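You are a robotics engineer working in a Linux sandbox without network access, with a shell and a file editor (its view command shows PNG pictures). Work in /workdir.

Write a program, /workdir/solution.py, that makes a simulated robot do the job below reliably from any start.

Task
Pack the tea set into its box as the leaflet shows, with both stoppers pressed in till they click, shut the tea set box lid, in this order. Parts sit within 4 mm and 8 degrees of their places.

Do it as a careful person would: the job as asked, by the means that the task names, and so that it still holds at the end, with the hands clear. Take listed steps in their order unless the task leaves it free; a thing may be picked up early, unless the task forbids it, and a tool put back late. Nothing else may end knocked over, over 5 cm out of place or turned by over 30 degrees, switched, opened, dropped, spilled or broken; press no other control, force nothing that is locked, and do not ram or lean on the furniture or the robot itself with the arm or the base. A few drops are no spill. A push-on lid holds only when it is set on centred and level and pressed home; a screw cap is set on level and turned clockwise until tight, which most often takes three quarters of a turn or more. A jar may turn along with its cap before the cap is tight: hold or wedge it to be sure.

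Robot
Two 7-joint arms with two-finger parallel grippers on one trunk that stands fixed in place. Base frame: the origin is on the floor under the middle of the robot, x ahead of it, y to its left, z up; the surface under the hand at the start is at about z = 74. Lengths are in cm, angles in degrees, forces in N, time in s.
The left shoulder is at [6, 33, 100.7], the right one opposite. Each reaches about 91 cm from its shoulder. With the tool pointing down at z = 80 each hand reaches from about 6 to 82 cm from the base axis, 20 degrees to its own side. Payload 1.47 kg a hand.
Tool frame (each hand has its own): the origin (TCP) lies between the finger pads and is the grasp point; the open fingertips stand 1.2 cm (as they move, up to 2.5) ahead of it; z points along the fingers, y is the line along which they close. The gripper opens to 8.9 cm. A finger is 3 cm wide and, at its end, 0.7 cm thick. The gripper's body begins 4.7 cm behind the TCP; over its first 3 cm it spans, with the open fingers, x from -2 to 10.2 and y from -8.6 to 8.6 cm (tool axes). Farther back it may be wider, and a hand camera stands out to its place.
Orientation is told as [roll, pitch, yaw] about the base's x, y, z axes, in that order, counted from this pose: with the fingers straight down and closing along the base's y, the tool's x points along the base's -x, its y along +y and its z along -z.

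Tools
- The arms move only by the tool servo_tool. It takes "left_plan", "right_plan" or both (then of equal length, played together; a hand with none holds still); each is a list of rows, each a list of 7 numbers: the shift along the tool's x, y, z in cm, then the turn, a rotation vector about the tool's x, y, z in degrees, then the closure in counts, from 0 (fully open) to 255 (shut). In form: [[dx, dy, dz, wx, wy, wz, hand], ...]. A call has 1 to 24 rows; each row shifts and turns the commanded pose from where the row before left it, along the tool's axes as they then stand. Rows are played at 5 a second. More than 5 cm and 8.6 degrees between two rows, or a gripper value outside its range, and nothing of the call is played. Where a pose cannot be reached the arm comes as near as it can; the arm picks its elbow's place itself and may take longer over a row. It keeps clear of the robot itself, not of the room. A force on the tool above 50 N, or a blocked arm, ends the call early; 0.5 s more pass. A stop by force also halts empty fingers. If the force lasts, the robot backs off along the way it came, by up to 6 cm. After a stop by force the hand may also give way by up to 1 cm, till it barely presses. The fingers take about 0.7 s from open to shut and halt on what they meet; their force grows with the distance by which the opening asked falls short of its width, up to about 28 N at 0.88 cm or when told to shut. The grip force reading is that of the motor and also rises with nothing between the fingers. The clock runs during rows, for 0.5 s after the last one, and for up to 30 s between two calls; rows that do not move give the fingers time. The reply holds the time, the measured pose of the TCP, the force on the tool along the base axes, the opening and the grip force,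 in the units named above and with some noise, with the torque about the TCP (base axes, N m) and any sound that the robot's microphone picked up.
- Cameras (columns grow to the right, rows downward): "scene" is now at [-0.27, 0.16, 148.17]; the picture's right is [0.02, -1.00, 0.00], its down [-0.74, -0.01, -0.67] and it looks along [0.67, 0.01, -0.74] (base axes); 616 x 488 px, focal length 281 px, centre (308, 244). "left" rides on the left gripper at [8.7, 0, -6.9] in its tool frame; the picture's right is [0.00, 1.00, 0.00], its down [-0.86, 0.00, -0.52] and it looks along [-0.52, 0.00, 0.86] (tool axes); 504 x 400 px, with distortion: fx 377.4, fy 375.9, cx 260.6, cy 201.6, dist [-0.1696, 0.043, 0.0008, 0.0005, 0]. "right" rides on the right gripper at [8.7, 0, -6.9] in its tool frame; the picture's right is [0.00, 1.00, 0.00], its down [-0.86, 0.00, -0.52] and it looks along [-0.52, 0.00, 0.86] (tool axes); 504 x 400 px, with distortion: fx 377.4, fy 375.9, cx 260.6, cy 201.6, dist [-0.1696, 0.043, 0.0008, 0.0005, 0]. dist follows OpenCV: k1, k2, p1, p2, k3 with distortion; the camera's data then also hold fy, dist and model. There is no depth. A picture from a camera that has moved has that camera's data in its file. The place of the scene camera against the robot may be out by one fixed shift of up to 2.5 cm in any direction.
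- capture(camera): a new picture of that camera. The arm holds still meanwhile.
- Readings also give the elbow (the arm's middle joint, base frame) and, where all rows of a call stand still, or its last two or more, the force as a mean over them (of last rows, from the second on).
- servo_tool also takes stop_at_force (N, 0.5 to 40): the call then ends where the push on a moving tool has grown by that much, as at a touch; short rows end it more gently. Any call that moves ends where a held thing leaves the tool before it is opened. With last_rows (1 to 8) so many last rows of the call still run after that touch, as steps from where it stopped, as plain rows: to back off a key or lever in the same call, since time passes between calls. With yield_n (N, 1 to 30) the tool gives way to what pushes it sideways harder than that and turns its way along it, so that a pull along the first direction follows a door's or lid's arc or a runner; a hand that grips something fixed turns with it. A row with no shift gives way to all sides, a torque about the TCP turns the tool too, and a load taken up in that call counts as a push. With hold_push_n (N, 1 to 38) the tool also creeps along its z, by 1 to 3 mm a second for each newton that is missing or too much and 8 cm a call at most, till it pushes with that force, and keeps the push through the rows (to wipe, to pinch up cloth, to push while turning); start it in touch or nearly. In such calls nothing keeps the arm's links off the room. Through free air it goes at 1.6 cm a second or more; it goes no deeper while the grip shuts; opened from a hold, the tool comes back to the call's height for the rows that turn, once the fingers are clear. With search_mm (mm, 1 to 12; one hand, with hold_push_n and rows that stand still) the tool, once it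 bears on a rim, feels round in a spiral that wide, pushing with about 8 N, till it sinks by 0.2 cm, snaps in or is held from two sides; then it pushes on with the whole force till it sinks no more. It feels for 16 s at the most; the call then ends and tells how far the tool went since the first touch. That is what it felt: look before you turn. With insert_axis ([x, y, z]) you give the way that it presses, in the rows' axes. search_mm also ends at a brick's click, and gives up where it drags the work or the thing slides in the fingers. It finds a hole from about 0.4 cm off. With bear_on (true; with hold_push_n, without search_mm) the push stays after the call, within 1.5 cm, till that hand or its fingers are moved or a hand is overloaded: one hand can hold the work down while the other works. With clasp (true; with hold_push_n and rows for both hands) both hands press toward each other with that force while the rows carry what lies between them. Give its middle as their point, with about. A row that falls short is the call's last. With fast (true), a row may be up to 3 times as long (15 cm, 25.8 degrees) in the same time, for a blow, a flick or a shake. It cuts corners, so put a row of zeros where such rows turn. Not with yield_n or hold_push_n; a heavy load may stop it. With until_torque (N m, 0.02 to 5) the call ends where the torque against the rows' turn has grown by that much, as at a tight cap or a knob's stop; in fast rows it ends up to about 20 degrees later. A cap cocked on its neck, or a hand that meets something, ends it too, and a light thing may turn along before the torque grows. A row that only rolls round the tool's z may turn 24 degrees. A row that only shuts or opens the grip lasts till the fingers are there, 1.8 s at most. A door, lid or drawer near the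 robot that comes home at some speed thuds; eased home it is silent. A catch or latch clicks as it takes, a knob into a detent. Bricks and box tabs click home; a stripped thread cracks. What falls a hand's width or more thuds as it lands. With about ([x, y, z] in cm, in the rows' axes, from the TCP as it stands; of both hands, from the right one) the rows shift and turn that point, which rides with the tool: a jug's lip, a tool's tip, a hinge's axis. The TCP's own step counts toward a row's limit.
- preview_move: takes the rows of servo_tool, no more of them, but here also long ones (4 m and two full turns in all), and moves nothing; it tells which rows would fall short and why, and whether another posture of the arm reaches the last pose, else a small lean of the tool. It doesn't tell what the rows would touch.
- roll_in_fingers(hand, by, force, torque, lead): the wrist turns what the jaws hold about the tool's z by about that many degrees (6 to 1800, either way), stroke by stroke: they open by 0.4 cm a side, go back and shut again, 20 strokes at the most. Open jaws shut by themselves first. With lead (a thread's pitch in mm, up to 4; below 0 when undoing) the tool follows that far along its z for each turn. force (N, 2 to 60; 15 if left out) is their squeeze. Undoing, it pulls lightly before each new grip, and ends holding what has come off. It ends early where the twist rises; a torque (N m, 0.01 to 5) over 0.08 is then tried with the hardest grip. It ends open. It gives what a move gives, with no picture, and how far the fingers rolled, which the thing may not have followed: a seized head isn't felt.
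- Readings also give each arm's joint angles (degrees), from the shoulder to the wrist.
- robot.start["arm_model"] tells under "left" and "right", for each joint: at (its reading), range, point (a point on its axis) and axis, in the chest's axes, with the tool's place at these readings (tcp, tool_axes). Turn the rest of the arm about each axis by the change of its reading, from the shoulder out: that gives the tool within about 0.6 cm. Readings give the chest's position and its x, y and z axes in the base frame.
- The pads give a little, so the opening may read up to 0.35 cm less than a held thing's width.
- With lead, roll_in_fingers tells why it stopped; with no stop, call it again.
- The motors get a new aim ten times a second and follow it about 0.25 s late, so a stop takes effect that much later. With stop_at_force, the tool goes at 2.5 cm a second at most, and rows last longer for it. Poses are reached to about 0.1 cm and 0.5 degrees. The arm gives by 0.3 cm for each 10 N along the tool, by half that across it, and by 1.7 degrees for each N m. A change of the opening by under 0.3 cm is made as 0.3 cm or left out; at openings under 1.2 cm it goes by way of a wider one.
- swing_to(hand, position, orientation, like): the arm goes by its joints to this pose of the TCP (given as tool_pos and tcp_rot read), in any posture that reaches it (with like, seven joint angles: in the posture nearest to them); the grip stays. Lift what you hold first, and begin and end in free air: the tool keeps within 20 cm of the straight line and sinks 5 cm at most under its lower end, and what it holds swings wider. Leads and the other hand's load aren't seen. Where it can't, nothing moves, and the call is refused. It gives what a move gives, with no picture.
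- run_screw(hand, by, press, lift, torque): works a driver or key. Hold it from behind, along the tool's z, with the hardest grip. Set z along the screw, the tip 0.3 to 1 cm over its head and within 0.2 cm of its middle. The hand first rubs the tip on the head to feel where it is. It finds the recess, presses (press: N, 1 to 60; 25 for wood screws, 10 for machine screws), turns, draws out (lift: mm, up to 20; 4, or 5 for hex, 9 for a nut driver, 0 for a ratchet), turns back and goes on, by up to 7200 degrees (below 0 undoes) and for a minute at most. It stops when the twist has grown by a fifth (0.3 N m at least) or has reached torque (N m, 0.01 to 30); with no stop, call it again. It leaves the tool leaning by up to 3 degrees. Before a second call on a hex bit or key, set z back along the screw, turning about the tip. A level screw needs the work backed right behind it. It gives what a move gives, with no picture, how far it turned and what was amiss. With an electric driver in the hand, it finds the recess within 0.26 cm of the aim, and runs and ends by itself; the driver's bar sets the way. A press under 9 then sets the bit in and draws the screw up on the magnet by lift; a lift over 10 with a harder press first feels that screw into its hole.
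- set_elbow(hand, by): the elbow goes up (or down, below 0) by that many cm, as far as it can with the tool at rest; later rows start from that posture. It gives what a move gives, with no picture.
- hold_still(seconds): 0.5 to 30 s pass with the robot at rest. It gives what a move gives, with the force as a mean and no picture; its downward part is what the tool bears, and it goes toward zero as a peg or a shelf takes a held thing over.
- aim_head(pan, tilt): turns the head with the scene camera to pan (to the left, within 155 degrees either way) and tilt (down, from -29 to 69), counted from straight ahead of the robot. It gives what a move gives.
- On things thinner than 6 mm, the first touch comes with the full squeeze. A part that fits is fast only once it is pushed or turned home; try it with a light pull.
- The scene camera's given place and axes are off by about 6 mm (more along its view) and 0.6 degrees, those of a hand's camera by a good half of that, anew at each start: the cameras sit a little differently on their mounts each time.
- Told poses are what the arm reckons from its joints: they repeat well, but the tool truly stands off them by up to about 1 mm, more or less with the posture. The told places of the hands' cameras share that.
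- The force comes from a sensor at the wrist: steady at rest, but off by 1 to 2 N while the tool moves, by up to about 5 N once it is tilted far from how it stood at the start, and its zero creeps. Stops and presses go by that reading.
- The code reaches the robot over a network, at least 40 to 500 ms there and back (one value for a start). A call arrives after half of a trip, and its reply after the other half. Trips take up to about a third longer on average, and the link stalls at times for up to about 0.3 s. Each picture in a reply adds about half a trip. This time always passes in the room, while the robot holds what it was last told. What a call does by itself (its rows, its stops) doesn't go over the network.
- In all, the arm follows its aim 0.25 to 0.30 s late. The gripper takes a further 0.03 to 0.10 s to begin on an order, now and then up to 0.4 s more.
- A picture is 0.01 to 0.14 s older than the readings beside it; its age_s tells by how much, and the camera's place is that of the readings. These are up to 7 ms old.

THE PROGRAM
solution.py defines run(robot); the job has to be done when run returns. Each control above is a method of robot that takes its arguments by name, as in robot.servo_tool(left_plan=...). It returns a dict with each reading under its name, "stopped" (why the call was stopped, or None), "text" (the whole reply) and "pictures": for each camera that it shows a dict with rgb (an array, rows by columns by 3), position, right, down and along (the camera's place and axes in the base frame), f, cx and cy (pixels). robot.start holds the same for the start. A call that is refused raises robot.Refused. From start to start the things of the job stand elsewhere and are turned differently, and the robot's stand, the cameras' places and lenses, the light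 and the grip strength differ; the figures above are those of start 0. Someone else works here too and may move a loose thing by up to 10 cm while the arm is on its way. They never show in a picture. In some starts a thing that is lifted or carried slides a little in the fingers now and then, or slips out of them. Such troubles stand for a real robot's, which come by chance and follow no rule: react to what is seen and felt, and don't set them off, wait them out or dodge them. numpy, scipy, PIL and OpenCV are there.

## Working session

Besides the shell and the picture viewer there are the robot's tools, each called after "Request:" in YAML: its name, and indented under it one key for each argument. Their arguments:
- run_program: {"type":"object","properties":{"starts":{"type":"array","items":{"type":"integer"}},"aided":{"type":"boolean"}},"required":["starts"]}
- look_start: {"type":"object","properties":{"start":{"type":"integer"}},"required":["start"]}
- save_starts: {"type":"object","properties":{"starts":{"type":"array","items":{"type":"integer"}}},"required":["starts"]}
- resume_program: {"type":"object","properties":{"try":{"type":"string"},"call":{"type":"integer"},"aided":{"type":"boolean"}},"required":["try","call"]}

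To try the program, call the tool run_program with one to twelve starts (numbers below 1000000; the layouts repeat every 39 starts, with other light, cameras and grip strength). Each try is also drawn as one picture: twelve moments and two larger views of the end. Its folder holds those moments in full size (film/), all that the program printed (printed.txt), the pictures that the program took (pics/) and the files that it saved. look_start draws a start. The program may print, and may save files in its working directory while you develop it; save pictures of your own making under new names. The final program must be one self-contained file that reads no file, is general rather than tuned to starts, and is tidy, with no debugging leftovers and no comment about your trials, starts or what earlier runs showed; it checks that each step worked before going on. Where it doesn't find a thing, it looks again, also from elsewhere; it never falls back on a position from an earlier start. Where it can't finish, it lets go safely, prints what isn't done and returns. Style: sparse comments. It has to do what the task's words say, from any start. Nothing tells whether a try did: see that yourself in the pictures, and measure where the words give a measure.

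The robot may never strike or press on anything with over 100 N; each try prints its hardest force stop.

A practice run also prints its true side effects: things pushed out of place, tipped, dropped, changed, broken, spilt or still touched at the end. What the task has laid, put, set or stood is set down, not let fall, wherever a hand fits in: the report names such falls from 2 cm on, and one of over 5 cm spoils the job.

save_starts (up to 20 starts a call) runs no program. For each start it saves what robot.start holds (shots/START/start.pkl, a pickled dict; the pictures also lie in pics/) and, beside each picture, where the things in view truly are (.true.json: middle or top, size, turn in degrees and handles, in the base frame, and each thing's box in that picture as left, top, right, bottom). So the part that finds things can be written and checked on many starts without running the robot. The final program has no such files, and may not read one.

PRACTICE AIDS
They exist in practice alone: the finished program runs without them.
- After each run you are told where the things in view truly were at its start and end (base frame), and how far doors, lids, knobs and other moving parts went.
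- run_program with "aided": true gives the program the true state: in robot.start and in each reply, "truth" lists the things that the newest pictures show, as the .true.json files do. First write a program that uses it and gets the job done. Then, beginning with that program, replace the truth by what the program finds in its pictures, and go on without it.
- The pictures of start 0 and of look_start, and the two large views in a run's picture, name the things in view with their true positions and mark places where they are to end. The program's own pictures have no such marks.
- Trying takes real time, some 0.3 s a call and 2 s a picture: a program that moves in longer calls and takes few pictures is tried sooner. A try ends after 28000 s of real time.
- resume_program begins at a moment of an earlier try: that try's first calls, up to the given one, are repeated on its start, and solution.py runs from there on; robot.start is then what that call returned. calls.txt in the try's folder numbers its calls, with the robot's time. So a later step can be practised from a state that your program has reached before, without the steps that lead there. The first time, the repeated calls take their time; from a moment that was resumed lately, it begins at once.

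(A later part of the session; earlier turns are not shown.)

```bash
cd /workdir/dev; cat > u4.py <<'EOF'
from pics import *
import sol_all, sys
from multiprocessing import Pool
S=pickle.load(open('/tmp/scoop.pkl','rb'))
def lines(r=1.22,n=13,step=0.8):
    a=np.linspace(8,172,n)
    arcs=[outline(np.c_[0*a+x,q*cos(a),1.5-q*sin(a)],closed=False) for x in (-5.5,5.5) for q in (r,1.49)]
    rims=[outline([(-5.5,y,1.5),(5.5,y,1.5)],step,False) for y in (r,-r)]
    tips=[outline([(x,y*r,1.5),(x,y*1.5,1.5)],0.15,False) for x in (-5.5,5.5) for y in (1,-1)]
    return np.concatenate(arcs+rims), np.concatenate(tips)
def make(L,tips):
    def fp(views,kind,pose,spread,spans,marks=False,axes=None):
        def edges_at(view,T):
            if L is None: return silhouette(view,kind,T)
            eye,p=apply(inverse(T),view.position),L[:,0]
            out=np.abs(p+(eye-p)*(1.5-p[:,2:])/(eye[2]-p[:,2:]))
            inner=np.hypot(p[:,1],p[:,2]-1.5)<1.3
            return np.r_[silhouette(view,kind,T),L[(out[:,0]>5.7)|(inner&(out[:,1]<1.25))],tips]
        return fit(views,edges_at,pose,spread,spans,axes=axes)
    return fp
def decode(p):
    if p['pic']['rgb'].ndim<3: p['pic']['rgb']=cv2.imdecode(p['pic']['rgb'],1)
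def held(p,fp,slides,bonus=0.15):
    view,tool=mkview(p),p['tool'];kind,width=SCOOP,p['opening'];tip=tip_ahead(width)
    fingers=[cuboid(tool,(-1.55,1.55),y,(tip-5,tip+0.05)) for y in ((width/2,width/2+1.3),(-width/2-1.3,-width/2))]
    close,pose=[view.but(covered=0*view.covered,solids=fingers)],tool@p['load'][1]
    pads=frame(apply(pose,UP*kind.contact),bearing(tool[:2,1])+90)
    rough=fp(close,kind,pose,(0.5,0.1,0.5,1,5,0),(1.0,0.5,0.2),False,pads)[0]
    starts=[(pose,0.05),(rough,0.05),*[(frame(-UP*s)@pose,0.15) for s in slides]]
    firm,*slid=(fp(close,kind,st,(0.08,0.05,rise,0.3,1,2),(0.25,0.15,0.1),True,pads) for st,rise in starts)
    return max(firm,*slid,key=lambda f:f[1]+bonus*(f is firm)),pads
L,tips=lines()
V={'old':(make(None,None),(0.35,0.7,1.05)),'old+up':(make(None,None),(-0.7,-0.35,0.35,0.7,1.05)),'new':(make(L,NO_EDGES),(0.35,0.7,1.05)),'new+up':(make(L,NO_EDGES),(-0.7,-0.35,0.35,0.7,1.05)),'tips+up':(make(L,tips),(-0.7,-0.35,0.35,0.7,1.05))}
def boxerr(p):
    v=mkview(p);b=next((t for t in p['truth'] if t['name']=='tea set box'),None)
    if b is None: return np.zeros(3)
    v.paint(apply(p['tool']@p['load'][1],SCOOP.hull),v.covered,grow=3)
    for n,T,_ in p['parts']: v.paint(apply(T,next(k for k in KINDS if k.name==n).hull),v.covered,grow=3)
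    B,a=follow_box(v,p['box']); return (B[:3,3]-[*b['centre'][:2],74])*(a>0.5)
def one(i):
    s=S[i];p=s['held'];decode(p);t=next((t for t in p['truth'] if 'scoop' in t['name']),None)
    if t is None: return None
    be=boxerr(p);o=[]
    for fp,sl in V.values():
        (T,a),pads=held(p,fp,sl); o.append([*((apply(T,UP*0.75)-be-t['centre'])@pads[:3,:3]),a])
    return s['run'],np.array(o)
if __name__=='__main__':
    with Pool(2) as pool: R=[r for r in pool.map(one,range(len(S))) if r]
    E=np.array([r[1] for r in R])
    for k,n in enumerate(V): e=E[:,k]; print(n,'mean',e.mean(0),'std',e.std(0),'|x|>.15',(abs(e[:,0])>0.15).sum(),'>.25',(abs(e[:,0])>0.25).sum(),'|z|>.3',(abs(e[:,2])>0.3).sum())
    for r,e in R:
        if abs(e[:,0]).max()>0.25 or abs(e[:,2]).max()>0.35: print(r,*[x[[0,2,3]] for x in e])
EOF
time ./py u4.py
```

```text
old mean [-0.01  0.01 -0.12  0.9 ] std [0.12 0.07 0.26 0.08] |x|>.15 27 >.25 6 |z|>.3 12
old+up mean [-0.01  0.01 -0.11  0.9 ] std [0.12 0.07 0.25 0.08] |x|>.15 27 >.25 6 |z|>.3 11
new mean [-0.02  0.   -0.05  0.9 ] std [0.08 0.06 0.09 0.06] |x|>.15 12 >.25 2 |z|>.3 2
new+up mean [-0.02  0.   -0.05  0.9 ] std [0.08 0.06 0.09 0.06] |x|>.15 12 >.25 2 |z|>.3 2
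tips+up mean [-0.02  0.   -0.05  0.9 ] std [0.07 0.06 0.07 0.06] |x|>.15 9 >.25 2 |z|>.3 1
045_start42 [-0.33 -0.15  0.97] [-0.33 -0.15  0.97] [-0.36 -0.15  0.88] [-0.36 -0.15  0.88] [-0.35 -0.15  0.86]
046_start4 [ 0.26 -0.26  0.95] [ 0.26 -0.26  0.95] [ 0.26 -0.25  0.85] [ 0.26 -0.25  0.85] [ 0.27 -0.25  0.84]
046_start53 [-0.2  -1.27  0.97] [-0.2  -1.27  0.97] [-0.13  0.04  0.97] [-0.13  0.04  0.97] [-0.14  0.04  0.97]
048_start137 [-0.04 -1.02  1.  ] [-0.04 -1.02  1.  ] [ 0.05 -0.07  0.99] [ 0.05 -0.07  0.99] [ 0.05 -0.05  0.98]
048_start138 [-0.27 -1.12  0.98] [-0.27 -1.12  0.98] [-0.17 -0.07  0.79] [-0.17 -0.07  0.79] [-0.17 -0.08  0.79]
048_start140 [ 0.17 -1.2   0.92] [ 0.17 -1.2   0.92] [0.04 0.   0.93] [0.04 0.   0.93] [ 0.02 -0.07  0.96]
050_start150 [-0.26  0.22  0.77] [-0.26  0.22  0.77] [-0.16 -0.08  0.83] [-0.16 -0.08  0.83] [-0.16 -0.07  0.85]
050_start151 [ 0.11 -0.39  0.82] [ 0.11 -0.39  0.82] [ 0.11 -0.71  0.84] [ 0.11 -0.71  0.84] [ 0.06 -0.37  0.77]
051_start156 [ 0.08 -0.89  0.91] [ 0.08 -0.89  0.91] [-0.07 -0.16  0.79] [-0.07 -0.16  0.79] [-0.09 -0.14  0.85]
053_start176 [ 0.04 -1.35  0.97] [ 0.04 -1.35  0.97] [ 0.04 -0.09  0.82] [ 0.04 -0.09  0.82] [ 0.04 -0.09  0.81]
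053_start178 [ 0.07 -0.76  0.68] [ 0.1  -0.14  0.89] [-0.03 -0.05  0.82] [-0.03 -0.05  0.82] [-0.   -0.03  0.84]
053_start181 [ 0.09 -0.67  0.79] [ 0.09 -0.67  0.79] [ 0.06 -0.01  0.83] [ 0.06 -0.01  0.83] [0.08 0.01 0.8 ]
065_start215 [-0.25 -0.05  0.97] [-0.25 -0.05  0.97] [-0.16 -0.06  0.9 ] [-0.16 -0.06  0.9 ] [-0.02 -0.06  0.96]
067_start238 [ 0.23 -0.59  0.66] [ 0.23 -0.59  0.66] [-0.08 -0.06  0.84] [-0.08 -0.06  0.84] [-0.07 -0.06  0.85]
067_start240 [-0.53 -0.75  0.93] [-0.53 -0.75  0.93] [-0.03 -0.13  0.87] [-0.03 -0.13  0.87] [-0.01 -0.09  0.85]
real	0m17.177s
user	0m31.520s
sys	0m1.746s
```

```bash
cd /workdir/dev; cat > u5.py <<'EOF'
from u4 import *
import u4
FP={'old':make(None,None),'tips':make(L,tips),'dense':make(*lines(1.22,19,0.8)),'r1.2':make(*lines(1.19,13,0.8)),'r1.25':make(*lines(1.25,13,0.8))}
def oneh(i):
    s=S[i];p=s['held'];decode(p);t=next((t for t in p['truth'] if 'scoop' in t['name']),None)
    if t is None: return None
    be=boxerr(p);o=[]
    for n,b in HV:
        (T,a),pads=held(p,FP[n],(0.35,0.7,1.05),b); o.append([*((apply(T,UP*0.75)-be-t['centre'])@pads[:3,:3]),a])
    return s['run'],np.array(o)
HV=[('tips',0.15),('tips',0.08),('tips',0.03),('dense',0.15),('dense',0.08),('r1.2',0.08),('r1.25',0.08)]
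seat=next(s for s in SEATS if s.kind is SCOOP)
def seated(i):
    s=S[i];P=s['after']
    if not P: return None
    for p in P: decode(p)
    p=P[-1];t=next((t for t in p['truth'] if 'scoop' in t['name']),None);b=next((t for t in p['truth'] if t['name']=='tea set box'),None)
    if t is None or b is None: return None
    w=World();views=[];boxes=[]
    for p in P:
        v=mkview(p);cov=v.covered.copy()
        for n,T,_ in p['parts']: v.paint(apply(T,next(k for k in KINDS if k.name==n).hull),cov,grow=3)
        B,a=follow_box(v.but(covered=cov),p['box']);boxes.append(B if a>0.5 else p['box']);views.append(v)
    w.box=boxes[-1]
    views=[v.but(pose=w.box@inverse(B)@v.pose,solids=[w.foam()]) for v,B in zip(views,boxes)]
    pose=w.seat_pose(seat);true=(np.array(t['centre'])-[*b['centre'][:2],74])@w.box[:3,:3]-seat.at-UP*0.75
    o=[]
    for n,xs in SV:
      for vs in (views[:1],views):
        fp=FP[n];spread=(0.3,0.3,0.12*len(vs),2,2*len(vs),4)
        fits=[fp(vs,SCOOP,pose,spread,(0.5,0.25,0.12))]+[fp(vs,SCOOP,pose@frame((0,y,0),turn),spread,(0.12,0.1)) for y,turn in grid((-0.1,0,0.1),(-1,0,1))]
        fits+=[fp(vs,SCOOP,pose@frame((x,0,0.29),(0,-np.sign(x)*3,0)),spread,(0.25,0.12,0.1)) for x in xs]
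        T,a=max(fits,key=lambda f:f[1]-0.015*lean_of(f[0])-0.1*norm(f[0][:3,3]-pose[:3,3]))
        o.append([*twist(inverse(pose)@T)[[0,1,2,4]],a])
    return s['run'],np.r_[true,t.get('tilt',0)],np.array(o),len(P)
SV=[('old',()),('tips',()),('tips',(-0.4,0.4)),('dense',(-0.4,0.4))]
if __name__=='__main__':
  with Pool(2) as pool:
    R=[r for r in pool.map(oneh,range(len(S))) if r];E=np.array([r[1] for r in R])
    for k,n in enumerate(HV): e=E[:,k]; print(n,'mean',e.mean(0),'std',e.std(0),'|x|>.15',(abs(e[:,0])>0.15).sum(),'>.25',(abs(e[:,0])>0.25).sum(),'|z|>.3',(abs(e[:,2])>0.3).sum())
    R=[r for r in pool.map(seated,range(len(S))) if r]
    good=[r for r in R if r[1][3]<2 and norm(r[1][:3])<0.3]
    E=np.array([r[2] for r in good if r[3]==2]);print(len(E))
    for k in range(E.shape[1]): e=E[:,k]; print(SV[k//2],k%2+1,'std',e.std(0),'max',abs(e).max(0),'min agree %.2f'%e[:,4].min(),'alarms',((norm(e[:,:3])>0.38)|(abs(e[:,3])>1.7)).sum())
    for r in R:
        if not any(r is g for g in good): print(r[0],r[3],'true',r[1],'\n   ',*r[2][1::2])
EOF
time ./py u5.py
```

```text
('tips', 0.15) mean [-0.02  0.   -0.05  0.9 ] std [0.07 0.06 0.08 0.06] |x|>.15 9 >.25 2 |z|>.3 2
('tips', 0.08) mean [-0.02  0.   -0.05  0.91] std [0.06 0.06 0.11 0.05] |x|>.15 5 >.25 0 |z|>.3 2
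('tips', 0.03) mean [-0.02  0.   -0.06  0.91] std [0.06 0.06 0.11 0.05] |x|>.15 3 >.25 0 |z|>.3 2
('dense', 0.15) mean [-0.02  0.   -0.05  0.9 ] std [0.07 0.06 0.08 0.06] |x|>.15 9 >.25 0 |z|>.3 1
('dense', 0.08) mean [-0.02  0.   -0.05  0.9 ] std [0.06 0.06 0.11 0.05] |x|>.15 5 >.25 1 |z|>.3 2
('r1.2', 0.08) mean [-0.    0.   -0.03  0.9 ] std [0.06 0.06 0.12 0.05] |x|>.15 4 >.25 0 |z|>.3 3
('r1.25', 0.08) mean [-0.03  0.01 -0.07  0.88] std [0.07 0.06 0.16 0.07] |x|>.15 8 >.25 1 |z|>.3 7
111
('old', ()) 1 std [0.05 0.05 0.04 0.24 0.01] max [0.13 0.19 0.19 0.76 1.  ] min agree 0.98 alarms 0
('old', ()) 2 std [0.05 0.06 0.05 0.4  0.02] max [0.13 0.19 0.18 1.57 1.  ] min agree 0.90 alarms 0
('tips', ()) 1 std [0.04 0.05 0.03 0.42 0.03] max [0.1  0.18 0.12 1.22 1.  ] min agree 0.90 alarms 0
('tips', ()) 2 std [0.04 0.05 0.02 0.17 0.02] max [0.11 0.18 0.09 0.71 0.99] min agree 0.88 alarms 0
('tips', (-0.4, 0.4)) 1 std [0.04 0.05 0.03 0.42 0.03] max [0.1  0.18 0.12 1.22 1.  ] min agree 0.90 alarms 0
('tips', (-0.4, 0.4)) 2 std [0.04 0.05 0.02 0.17 0.02] max [0.11 0.18 0.09 0.71 0.99] min agree 0.88 alarms 0
('dense', (-0.4, 0.4)) 1 std [0.05 0.05 0.04 0.44 0.03] max [0.13 0.18 0.12 1.34 1.  ] min agree 0.88 alarms 0
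('dense', (-0.4, 0.4)) 2 std [0.04 0.05 0.02 0.17 0.02] max [0.1  0.18 0.09 0.68 1.  ] min agree 0.88 alarms 0
060_start204 2 true [ 0.26 -0.09  0.35  3.  ] 
    [ 0.25 -0.02  0.34 -3.18  0.91] [ 0.03 -0.04  0.26 -1.41  0.74] [ 0.33 -0.02  0.31 -3.04  0.89] [ 0.33 -0.02  0.3  -3.07  0.91]
067_start240 2 true [ 0.51 -0.19  0.35  3.  ] 
    [-0.1   0.06 -0.29 -1.27  0.97] [ 0.06 -0.16  0.14 -0.94  0.7 ] [ 0.06 -0.16  0.14 -0.94  0.7 ] [ 0.04 -0.17  0.12 -1.05  0.67]
real	0m52.881s
user	1m34.380s
sys	0m2.599s
```

```bash
cd /workdir/dev; sed -e 's/^SV=.*/SV=[("a",0),("b",0),("c",0),("d",0)]/' -e 's/^HV=.*/HV=[("tips",0.1)]/' u5.py > u6.py; python3 - <<'EOF'
s=open('/workdir/dev/u6.py').read()
a=s.index("        fp=FP[n];spread"); b=s.index("        T,a=max(fits")
s=s[:a]+"""        fp=FP['tips'];spread=(0.3,0.3,0.12*len(vs),2,2*len(vs),4)
        fits=[fp(vs,SCOOP,pose,spread,(0.5,0.25,0.12))]
        def on(x,y): return pose@frame((x,y,0.29*bool(x)),(0,-np.sign(x)*3,0))
        if n=='a': fits+=[fp(vs,SCOOP,on(x,0),spread,(0.25,0.12,0.1)) for x in (-0.6,-0.3,0,0.3,0.6)]
        if n=='b': fits+=[fp(vs,SCOOP,on(x,y),spread,(0.12,0.1)) for x,y in grid((-0.6,-0.3,0,0.3,0.6),(-0.1,0,0.1))]
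        if n=='c': fits+=[fp(vs,SCOOP,on(x,y),spread,(0.2,0.12,0.1)) for x,y in grid((-0.6,-0.3,0,0.3,0.6),(-0.1,0.1))]
        if n=='d': fits+=[fp(vs,SCOOP,on(x,y)@frame(turn=u),spread,(0.12,0.1)) for x,y,u in grid((-0.6,-0.3,0,0.3,0.6),(-0.1,0,0.1),(-1,0,1))]
"""+s[b:]
open('/workdir/dev/u6.py','w').write(s)
EOF
time ./py u6.py
```

```text
('tips', 0.1) mean [-0.02  0.   -0.05  0.9 ] std [0.06 0.06 0.1  0.06] |x|>.15 6 >.25 0 |z|>.3 2
111
('a', 0) 1 std [0.05 0.05 0.05 0.49 0.06] max [0.18 0.15 0.28 1.66 1.  ] min agree 0.54 alarms 0
('a', 0) 2 std [0.05 0.05 0.03 0.17 0.05] max [0.11 0.18 0.25 0.8  0.99] min agree 0.57 alarms 0
('b', 0) 1 std [0.04 0.05 0.03 0.44 0.03] max [0.1  0.18 0.12 1.22 1.  ] min agree 0.88 alarms 0
('b', 0) 2 std [0.05 0.05 0.02 0.16 0.02] max [0.11 0.18 0.1  0.71 0.99] min agree 0.88 alarms 0
('c', 0) 1 std [0.05 0.05 0.04 0.46 0.03] max [0.15 0.18 0.17 1.21 1.  ] min agree 0.87 alarms 0
('c', 0) 2 std [0.05 0.05 0.02 0.16 0.02] max [0.13 0.18 0.1  0.71 0.99] min agree 0.87 alarms 0
('d', 0) 1 std [0.04 0.05 0.03 0.42 0.03] max [0.1  0.18 0.12 1.22 1.  ] min agree 0.90 alarms 0
('d', 0) 2 std [0.04 0.05 0.02 0.17 0.02] max [0.11 0.18 0.09 0.71 0.99] min agree 0.88 alarms 0
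060_start204 2 true [ 0.26 -0.09  0.35  3.  ] 
    [ 0.33 -0.02  0.31 -3.    0.9 ] [ 0.33 -0.02  0.31 -3.05  0.9 ] [ 0.33 -0.02  0.31 -3.03  0.9 ] [ 0.33 -0.02  0.32 -3.    0.9 ]
067_start240 2 true [ 0.51 -0.19  0.35  3.  ] 
    [-0.08  0.02 -0.23 -0.12  0.63] [ 0.57 -0.16  0.31 -3.1   0.88] [ 0.56 -0.16  0.32 -3.04  0.9 ] [ 0.57 -0.16  0.31 -3.1   0.88]
real	1m4.310s
user	1m52.690s
sys	0m1.006s
```

```bash
cd /workdir/dev; cat > c53.py <<'EOF'
from ed import *
sub(A, '''def caddy(colour):''', '''def scoop_edges():
    """The edges of the scoop's two ends, and the inner ones of its rims."""
    a, ends = np.linspace(8, 172, 13), (-5.5, 5.5)
    return np.concatenate(
        [outline(np.c_[0 * a + x, r * cos(a), 1.5 - r * sin(a)], closed=False) for x in ends for r in (1.22, 1.49)] +
        [outline([(x, 1.22 * side, 1.5), (x, 1.5 * side, 1.5)], 0.15, False) for x in ends for side in (1, -1)] +
        [outline([(x, 1.22 * side, 1.5) for x in ends], 0.8, False) for side in (1, -1)])


def caddy(colour):''')
sub(A, "WHITE_CADDY, BLACK_CADDY = caddy", "SCOOP_EDGES = scoop_edges()\nWHITE_CADDY, BLACK_CADDY = caddy")
sub(C, '''def fit_part(views, kind, pose, spread, spans, marks=False, axes=None):
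    def edges_at(view, T):
        return np.r_[silhouette(view, kind, T), kind.inner, marks_of(view, kind, T) if marks else NO_EDGES]
''', '''def inner_edges(view, kind, pose):
    """Edge samples within the part's outline. Those of the scoop show through its open top or past its ends."""
    if kind is not SCOOP or view.scale(pose[:3, 3]) < 12:
        return kind.inner
    eye, points = apply(inverse(pose), view.position), SCOOP_EDGES[:, 0]
    leaving = np.abs(points + (eye - points) * (1.5 - points[:, 2:]) / (eye[2] - points[:, 2:]))
    hollow = np.hypot(points[:, 1], points[:, 2] - 1.5) < 1.3
    return SCOOP_EDGES[(points[:, 2] > 1.49) | (leaving[:, 0] > 5.7) | hollow & (leaving[:, 1] < 1.25)]


def fit_part(views, kind, pose, spread, spans, marks=False, axes=None):
    def edges_at(view, T):
        return np.r_[silhouette(view, kind, T), inner_edges(view, kind, T),
                     marks_of(view, kind, T) if marks else NO_EDGES]
''')
cut(G, "        if kind is SCOOP:       # its edges", "        part.pose, agree = max(fits", '''        if kind is SCOOP:       # its edges are easily mistaken for those of its slot, and an end may lie on the foam
            for x, y in grid((-0.6, -0.3, 0, 0.3, 0.6), (-0.1, 0, 0.1)):
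                start = world.seat_pose(seat) @ frame((x, y, 0.29 * bool(x)), (0, -3 * np.sign(x), 0))
                fits.append(fit_part(views, kind, start, spread, (0.12, 0.1)))
''')
sub(G, "        kind, world, boxes = part.kind, self.world, []\n", "        kind, world, boxes = part.kind, self.world, []\n        seat = part.seat or self.seat_for(part)\n")
sub(G, "if kind is SCOOP:       # its edges are easily mistaken for those of its slot, and an end may lie on the foam", "if kind is SCOOP and seat:      # its edges resemble those of its slot, and an end may lie on the foam")
sub(G, "end_on_rim = kind is SCOOP and abs(off[2, 0]) > sin(1.7)", "end_on_rim = kind is SCOOP and (abs(off[2, 0]) > sin(1.7) or agree < 0.75)")
sub(G, "found[1] + 0.15 * (found is firm))", "found[1] + (0.1 if kind is SCOOP else 0.15) * (found is firm))")
EOF
python3 c53.py; sed -n '/^def judge/,/^def detect/p' ../src/c_vision.py
cat > u7.py <<'EOF'
from pics import *
import os,sol_all
from multiprocessing import Pool
from u4 import decode
def boxerr(p,kind):
    v=mkview(p);b=next((t for t in p['truth'] if t['name']=='tea set box'),None)
    if b is None: return np.zeros(3)
    v.paint(apply(p['tool']@p['load'][1],kind.hull),v.covered,grow=3)
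    for n,T,_ in p['parts']: v.paint(apply(T,next(k for k in KINDS if k.name==n).hull),v.covered,grow=3)
    B,a=follow_box(v,p['box']); return (B[:3,3]-[*b['centre'][:2],74])*(a>0.5)
class FakeArm:
    def __init__(s,p,kind): s.p=p;s.pose=p['tool'];s.load=Part(kind,p['load'][1].copy());s.state=np.r_[0,0,0,bearing(s.pose[:2,1])+90,0]
    def read(s,n): return s.p['opening']
    def holds_load(s): return True
class FakePacker:
    def look(s,arm): return mkview(arm.p)
def one(d):
    P=pickle.load(open(d+'/pics.pkl','rb'));o=[]
    for i,p in enumerate(P):
        if p['load'] and 'sight_load' in p['who'] and p['truth']:
            kind=next(k for k in KINDS if k.name==p['load'][0]);decode(p)
            prior=p['tool']@p['load'][1];c=lambda T:apply(T,(-0.75*(kind is POT),0,kind.height/2))
            ts=[t for t in p['truth'] if t['name'].endswith(kind.name.split()[-1]) and norm(c(prior)-t['centre'])<2.5]
            if not ts: continue
            arm=FakeArm(p,kind);T=Packer.sight_load(FakePacker(),arm,False)[1].pose;R=frame(turn=arm.state[3])[:3,:3]
            o.append((os.path.basename(d),i,kind.name,(c(T)-boxerr(p,kind)-ts[0]['centre'])@R,(ts[0]['centre']-c(prior))@R,ts[0].get('tilt',0),lean_of(T)))
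    return o
if __name__=='__main__':
    with Pool(2) as pool: R=sum(pool.map(one,[d for d in sorted(glob.glob('/workdir/runs/0[56]*')) if os.path.basename(d)>'051' and os.path.exists(d+'/pics.pkl')]),[])
    pickle.dump(R,open('/tmp/held.pkl','wb'))
    for k in KINDS:
        e=np.array([r[3] for r in R if r[2]==k.name]);m=np.median(e,0)
        print('%-14s'%k.name,len(e),'med',m,'std',e.std(0),'xy>.25',(norm((e-m)[:,:2])>0.25).sum(),'z>.3',(abs(e-m)[:,2]>0.3).sum())
        for r in R:
            if r[2]==k.name and (norm((r[3]-m)[:2])>0.35 or abs(r[3]-m)[2]>0.35): print('     ',r[0],r[1],'err',r[3],'true-prior',r[4],r[5],round(r[6]))
EOF
time ./py u7.py
```

```text
def judge(view, guesses):
    """Sightings for those of the guesses (kind, pose on the table) that the picture bears out."""
    sightings = []
    for kind, pose in guesses:
        pose = search(view, np.r_[silhouette(view, kind, pose, 32), kind.inner[::2]], pose, 1.3, 0.16,
                      (0,) if kind.round else (-5, 0, 5))
        if likeness(view, kind, pose)[0] > 0.15:
            pose, agree = fit_part([view], kind, pose, (1, 1, 0, 0, 0, 0 if kind.round else 10), (0.3, 0.2, 0.15))
            score, shown = likeness(view, kind, pose)
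            score *= np.sqrt(agree) * min(1, shown / 0.7) * FAINT.get(kind, 1)
            if shown > 0.55 and score > 0.3:
                sightings.append(Sighting(kind, pose, score, shown))
    return sightings


def detect(view, sightings):
white caddy    85 med [-0.01  0.01  0.02] std [0.06 0.09 0.05] xy>.25 4 z>.3 0
black caddy    93 med [-0.05 -0.01 -0.02] std [0.12 0.08 0.14] xy>.25 5 z>.3 3
      051_start155 23 err [ 0.34  0.03 -0.03] true-prior [-0.17  0.08  0.02] 0 0
      051_start155 25 err [ 0.31 -0.06 -1.01] true-prior [-0.18  0.12  0.98] 4 1
pitcher        84 med [-0.01  0.    0.07] std [0.05 0.07 0.06] xy>.25 1 z>.3 0
pot            82 med [ 0.03 -0.01 -0.  ] std [0.09 0.06 0.09] xy>.25 3 z>.3 2
      053_start174 30 err [-0.18 -0.09  0.56] true-prior [ 0.41 -0.04 -0.58] 8 0
white stopper  4 med [0.04 0.06 0.  ] std [0.03 0.07 0.01] xy>.25 0 z>.3 0
black stopper  32 med [ 0.02  0.01 -0.04] std [0.11 0.1  0.11] xy>.25 2 z>.3 1
      053_start179 46 err [-0.33  0.01 -0.29] true-prior [ 0.14  0.06 -0.03] 1 3
      060_start192 34 err [-0.32  0.11 -0.  ] true-prior [-0.25 -0.16 -0.01] 1 0
strainer       77 med [-0.07  0.    0.02] std [0.06 0.06 0.09] xy>.25 0 z>.3 1
      060_start203 43 err [-0.08  0.03  0.59] true-prior [ 0.03  0.07 -0.59] 1 0
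pot lid        75 med [ 0.02 -0.01  0.  ] std [0.1  0.06 0.08] xy>.25 2 z>.3 0
lid rest       77 med [-0.01  0.01  0.  ] std [0.08 0.05 0.07] xy>.25 1 z>.3 0
scoop          88 med [-0.01  0.01 -0.04] std [0.05 0.05 0.06] xy>.25 0 z>.3 0
tea pet        111 med [-0.11  0.   -0.18] std [0.11 0.07 0.08] xy>.25 5 z>.3 1
      057_start190 95 err [ 0.05  0.01 -0.73] true-prior [-0.15  0.01  0.71] 45 1
      067_start244 89 err [ 0.23  0.18 -0.05] true-prior [-0.03 -0.01 -0.07] 0 0
cup            485 med [-0.01  0.02 -0.02] std [0.09 0.09 0.15] xy>.25 16 z>.3 17
      055_start183 94 err [ 0.11 -0.19 -1.02] true-prior [-0.02  0.21  1.  ] 10 0
      055_start183 95 err [-0.02 -0.1  -1.05] true-prior [-0.01  0.22  1.04] 10 0
      055_start183 96 err [ 0.14 -0.11 -1.42] true-prior [-0.02  0.18  1.01] 12 0
      055_start183 97 err [-0.04  0.03 -0.64] true-prior [0.07 0.08 0.65] 11 0
      055_start183 101 err [ 0.28 -0.08 -0.45] true-prior [-0.3   0.16  0.44] 11 1
      055_start183 102 err [ 0.32 -0.14 -0.59] true-prior [-0.35  0.16  0.6 ] 13 0
      055_start183 103 err [ 0.3  -0.19 -0.54] true-prior [-0.3   0.2   0.54] 12 1
      055_start183 104 err [ 0.33 -0.1  -0.54] true-prior [-0.31  0.13  0.52] 11 0
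      055_start183 108 err [-0.29  0.07 -1.1 ] true-prior [ 0.15 -0.22  0.4 ] 9 0
      055_start183 109 err [-0.27  0.1  -1.06] true-prior [ 0.1  -0.2   1.08] 9 0
      055_start183 110 err [-0.55  0.11 -0.57] true-prior [ 0.39 -0.19  0.57] 7 0
      055_start183 111 err [-0.56  0.13 -0.56] true-prior [ 0.41 -0.23  0.55] 7 0
      055_start183 122 err [ 0.32  0.12 -0.5 ] true-prior [-0.4  -0.12  0.49] 14 0
      055_start183 123 err [ 0.02  0.04 -0.44] true-prior [-0.1  -0.04  0.42] 16 1
      055_start183 124 err [-0.01  0.11 -0.44] true-prior [-0.1  -0.1   0.45] 16 1
      058_start179 69 err [-0.14  0.03 -0.39] true-prior [-0.08  0.11  0.01] 0 1
      058_start197 53 err [-0.25  0.05 -0.44] true-prior [-0.06 -0.07  0.14] 4 1
      066_start210 110 err [0.1  1.2  0.17] true-prior [ 0.07 -0.1  -0.09] 1 0
      067_start244 95 err [ 0.3   0.2  -0.09] true-prior [-0.1  -0.09 -0.05] 0 0
real	0m39.445s
user	1m8.848s
sys	0m7.759s
```

```bash
cd /workdir/dev; cat > u8.py <<'EOF'
from pics import *
import os,sol_all
from multiprocessing import Pool
from u4 import decode
new=sol_all.inner_edges
def one(d):
    P=pickle.load(open(d+'/pics.pkl','rb'));o=[];rng=np.random.default_rng(1)
    for i,p in enumerate(P):
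        t=next((t for t in p['truth'] if 'scoop' in t['name']),None)
        if p['side']=='scene' or t is None or t['centre'][2]>75 or not p['eye'].any() or p['load']: continue
        decode(p);v=mkview(p);T=frame([*t['centre'][:2],74],t['yaw'])
        if v.depth(T[:3,3])>50 or not v.shows(apply(T,SCOOP.cloud)).all(): continue
        g=T@frame([*rng.normal(0,0.4,2),0],rng.normal(0,3));r=[v.scale(T[:3,3])]
        for f in (lambda v,k,p:k.inner,new):
            sol_all.inner_edges=f;s=judge(v,[(SCOOP,g)]);r+=[*twist(inverse(T)@s[0].pose)[[0,1,5]],s[0].score] if s else [np.nan]*4
        o.append(r)
    return o
if __name__=='__main__':
    with Pool(2) as pool: R=np.array(sum(pool.map(one,sorted(glob.glob('/workdir/runs/06[0567]*'))+sorted(glob.glob('/workdir/runs/05[78]*'))),[]))
    for a,b in ((0,12),(12,16),(16,21),(21,99)):
        e=R[(R[:,0]>=a)&(R[:,0]<b)]
        for n,x in (('old',e[:,1:5]),('new',e[:,5:])): print(a,b,len(e),n,'missed',np.isnan(x[:,0]).sum(),'rms',np.sqrt(np.nanmean(x[:,:3]**2,0)),'score',np.nanpercentile(x[:,3],[5,50]))
EOF
time ./py u8.py
```

```text
0 12 88 old missed 3 rms [0.11 0.17 0.89] score [0.64 0.94]
0 12 88 new missed 3 rms [0.11 0.17 0.89] score [0.64 0.94]
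12 16 26 old missed 2 rms [0.14 0.14 0.92] score [0.69 0.96]
12 16 26 new missed 2 rms [0.14 0.14 0.82] score [0.74 0.92]
16 21 26 old missed 0 rms [0.16 0.14 0.99] score [0.55 0.96]
16 21 26 new missed 0 rms [0.12 0.14 0.76] score [0.66 0.95]
21 99 50 old missed 0 rms [0.08 0.07 0.67] score [0.71 0.97]
21 99 50 new missed 0 rms [0.07 0.07 0.57] score [0.74 0.95]
real	0m12.861s
user	0m23.456s
sys	0m1.280s
```

```bash
cd /workdir/dev; cat > u9.py <<'EOF'
from pics import *
import sys
for run,name in [a.split(':') for a in sys.argv[1:]]:
    P=pickle.load(open(f'/workdir/runs/{run}/pics.pkl','rb'));last=None;out=[]
    for i,p in enumerate(P):
        for t in p['truth']:
            if t['name'].endswith(name.replace('_',' ')) and (last is None or norm(np.array(t['centre'])-last)>1): last=np.array(t['centre']);out.append((p['n'],t['centre']))
    print(run,name,out[:5])
EOF
./py u9.py 067_start236:rest 067_start246:pitcher 067_start247:pitcher; sh tr.sh 067_start246 222 240 170 | grep -v swing;  sh tr.sh 067_start247 126 140 170 | grep -v swing
```

```text
067_start236 rest [(2, [33.3, -39.2, 75.3]), (69, [39.5, -37.9, 75.3]), (223, [45.8, -13.8, 81.5]), (229, [45.8, -13.5, 77.5])]
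067_start246 pitcher [(2, [70.6, -48.8, 76.6]), (228, [71.8, -57.1, 76.6]), (245, [60.6, -11.9, 81.3]), (251, [60.8, -11.7, 77.4])]
067_start247 pitcher [(2, [55.1, -37.3, 76.6]), (130, [62.7, -38.2, 76.6]), (150, [64.3, -9.1, 81.4]), (156, [64.6, -9.1, 77.4])]
222 371 l release>let_go>line 5 [60.9 7.99 83.59] [-0.1 0.1 -120.] F [0.2 0. 0.] o 6.66 0.0 
223 PIC 43 left sits_well>look>look
 settle box agree 0.88 d [-0.01 0.03 -0.02] rot [0. 0. -0.01]
 measure black caddy agree 0.80 d [-0.04 0.02 -0.04] rot [0.41 -0.33 0.]
 ## sits_well ('black caddy', True, ([-0.04, 0.02, -0.04, 0.41, -0.33, 0.]), ('true', [-0.19, -0.1, 0.03], 'yaw', 0, 'tilt', 0, 'box', [0.15, -0.09]))
227 382 r travel>go>grip 1 [70.75 -48.78 84.47] [0. 0. -175.5] F [-0.4 -0.2 -0.2] o 6.43 0.1 
228 PIC 44 right reach_for>look>look
 judge []
 ## note missing pitcher | extra 
!! Setback: the pitcher is not where it was seen
231 387 r travel>go>grip 1 [63.52 -41.42 90.57] [0.1 31.2 155.6] F [-0.4 0. 0.] o 8.84 0.1 
232 PIC 45 right <genexpr>>survey>look>look
 ## note missing | extra 
233 390 r travel>go>grip 1 [63.52 -41.42 90.57] [0.1 31.2 155.6] F [-0.3 0. -0.2] o 6.43 0.0 
237 PIC 46 right reach_for>look>look
 judge [('pitcher', 0.8, 1.0, [-0.09, 0.02]), ('pot', 0.37, 1.0, [0.16, -0.65])]
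 ## reach_for ('pitcher', ([71.83, -57.02, 74.]), 9, 'right', ([71.83, -57.02, 80.44, 39.44, 0.]), ([60.67, -11.79, 81.21, -60.81, 0.]), (0.0), ('true', [-0.04, -0.07, -0
238 396 r take>align>line 3 [71.83 -56.99 83.42] [0. -0.1 -140.7] F [-0.3 0.3 -0.1] o 6.43 0.0 
239 398 r pack>take>line 7 [71.82 -57. 80.46] [0. -0.1 -140.7] F [-0.3 0. 0.] o 6.43 0.1 
240 400 r pack>take>grip 1 [71.81 -57. 80.47] [0. -0.1 -140.7] F [-1. 0. 0.4] o 5.27 28.1 
128 243 r travel>go>grip 1 [27.95 -48.06 112.02] [0.2 10. 170.2] F [0.2 -0.4 -0.2] o 6.36 0.2 
130 PIC 30 right reach_for>look>look
 judge []
 ## note missing pitcher | extra 
!! Setback: the pitcher is not where it was seen
132 252 r travel>go>grip 1 [62.54 -26.76 90.22] [0. 0. -95.8] F [0.2 -0.4 -0.4] o 8.83 0.2 
133 PIC 31 right <genexpr>>survey>look>look
 ## note missing pitcher | extra 
136 PIC 32 right <genexpr>>survey>look>look
 ## note missing pitcher | extra 
138 PIC 33 right <genexpr>>survey>look>look
 ## note missing | extra 
139 262 r travel>go>grip 1 [61.12 -41.67 90.63] [-0.1 31. -114.3] F [0.2 -0.4 -0.3] o 6.43 0.1 
```

```bash
cd /workdir; sh dev/build.sh && python3 dev/lint.py | tr '\n' ';'; cd dev; timeout 500 ./py mock.py 3 2 2>&1 | cut -c1-250
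```

```text
once: ['__post_init__'];attr never read: [];undefined: set();2643 lines; >120: 0 max 120 comments 62;3 calls 318 pics 46 cpu 26 lid 0 LEFT ['pot'] S:pitcher | S:scoop | hook r -25 | Lr92 | Ll0 | !318 The tea set is packed and the lid is shut.
2 calls 291 pics 43 cpu 29 lid 0 LEFT ['pot'] Lr0 | !291 The tea set is packed and the lid is shut.
```

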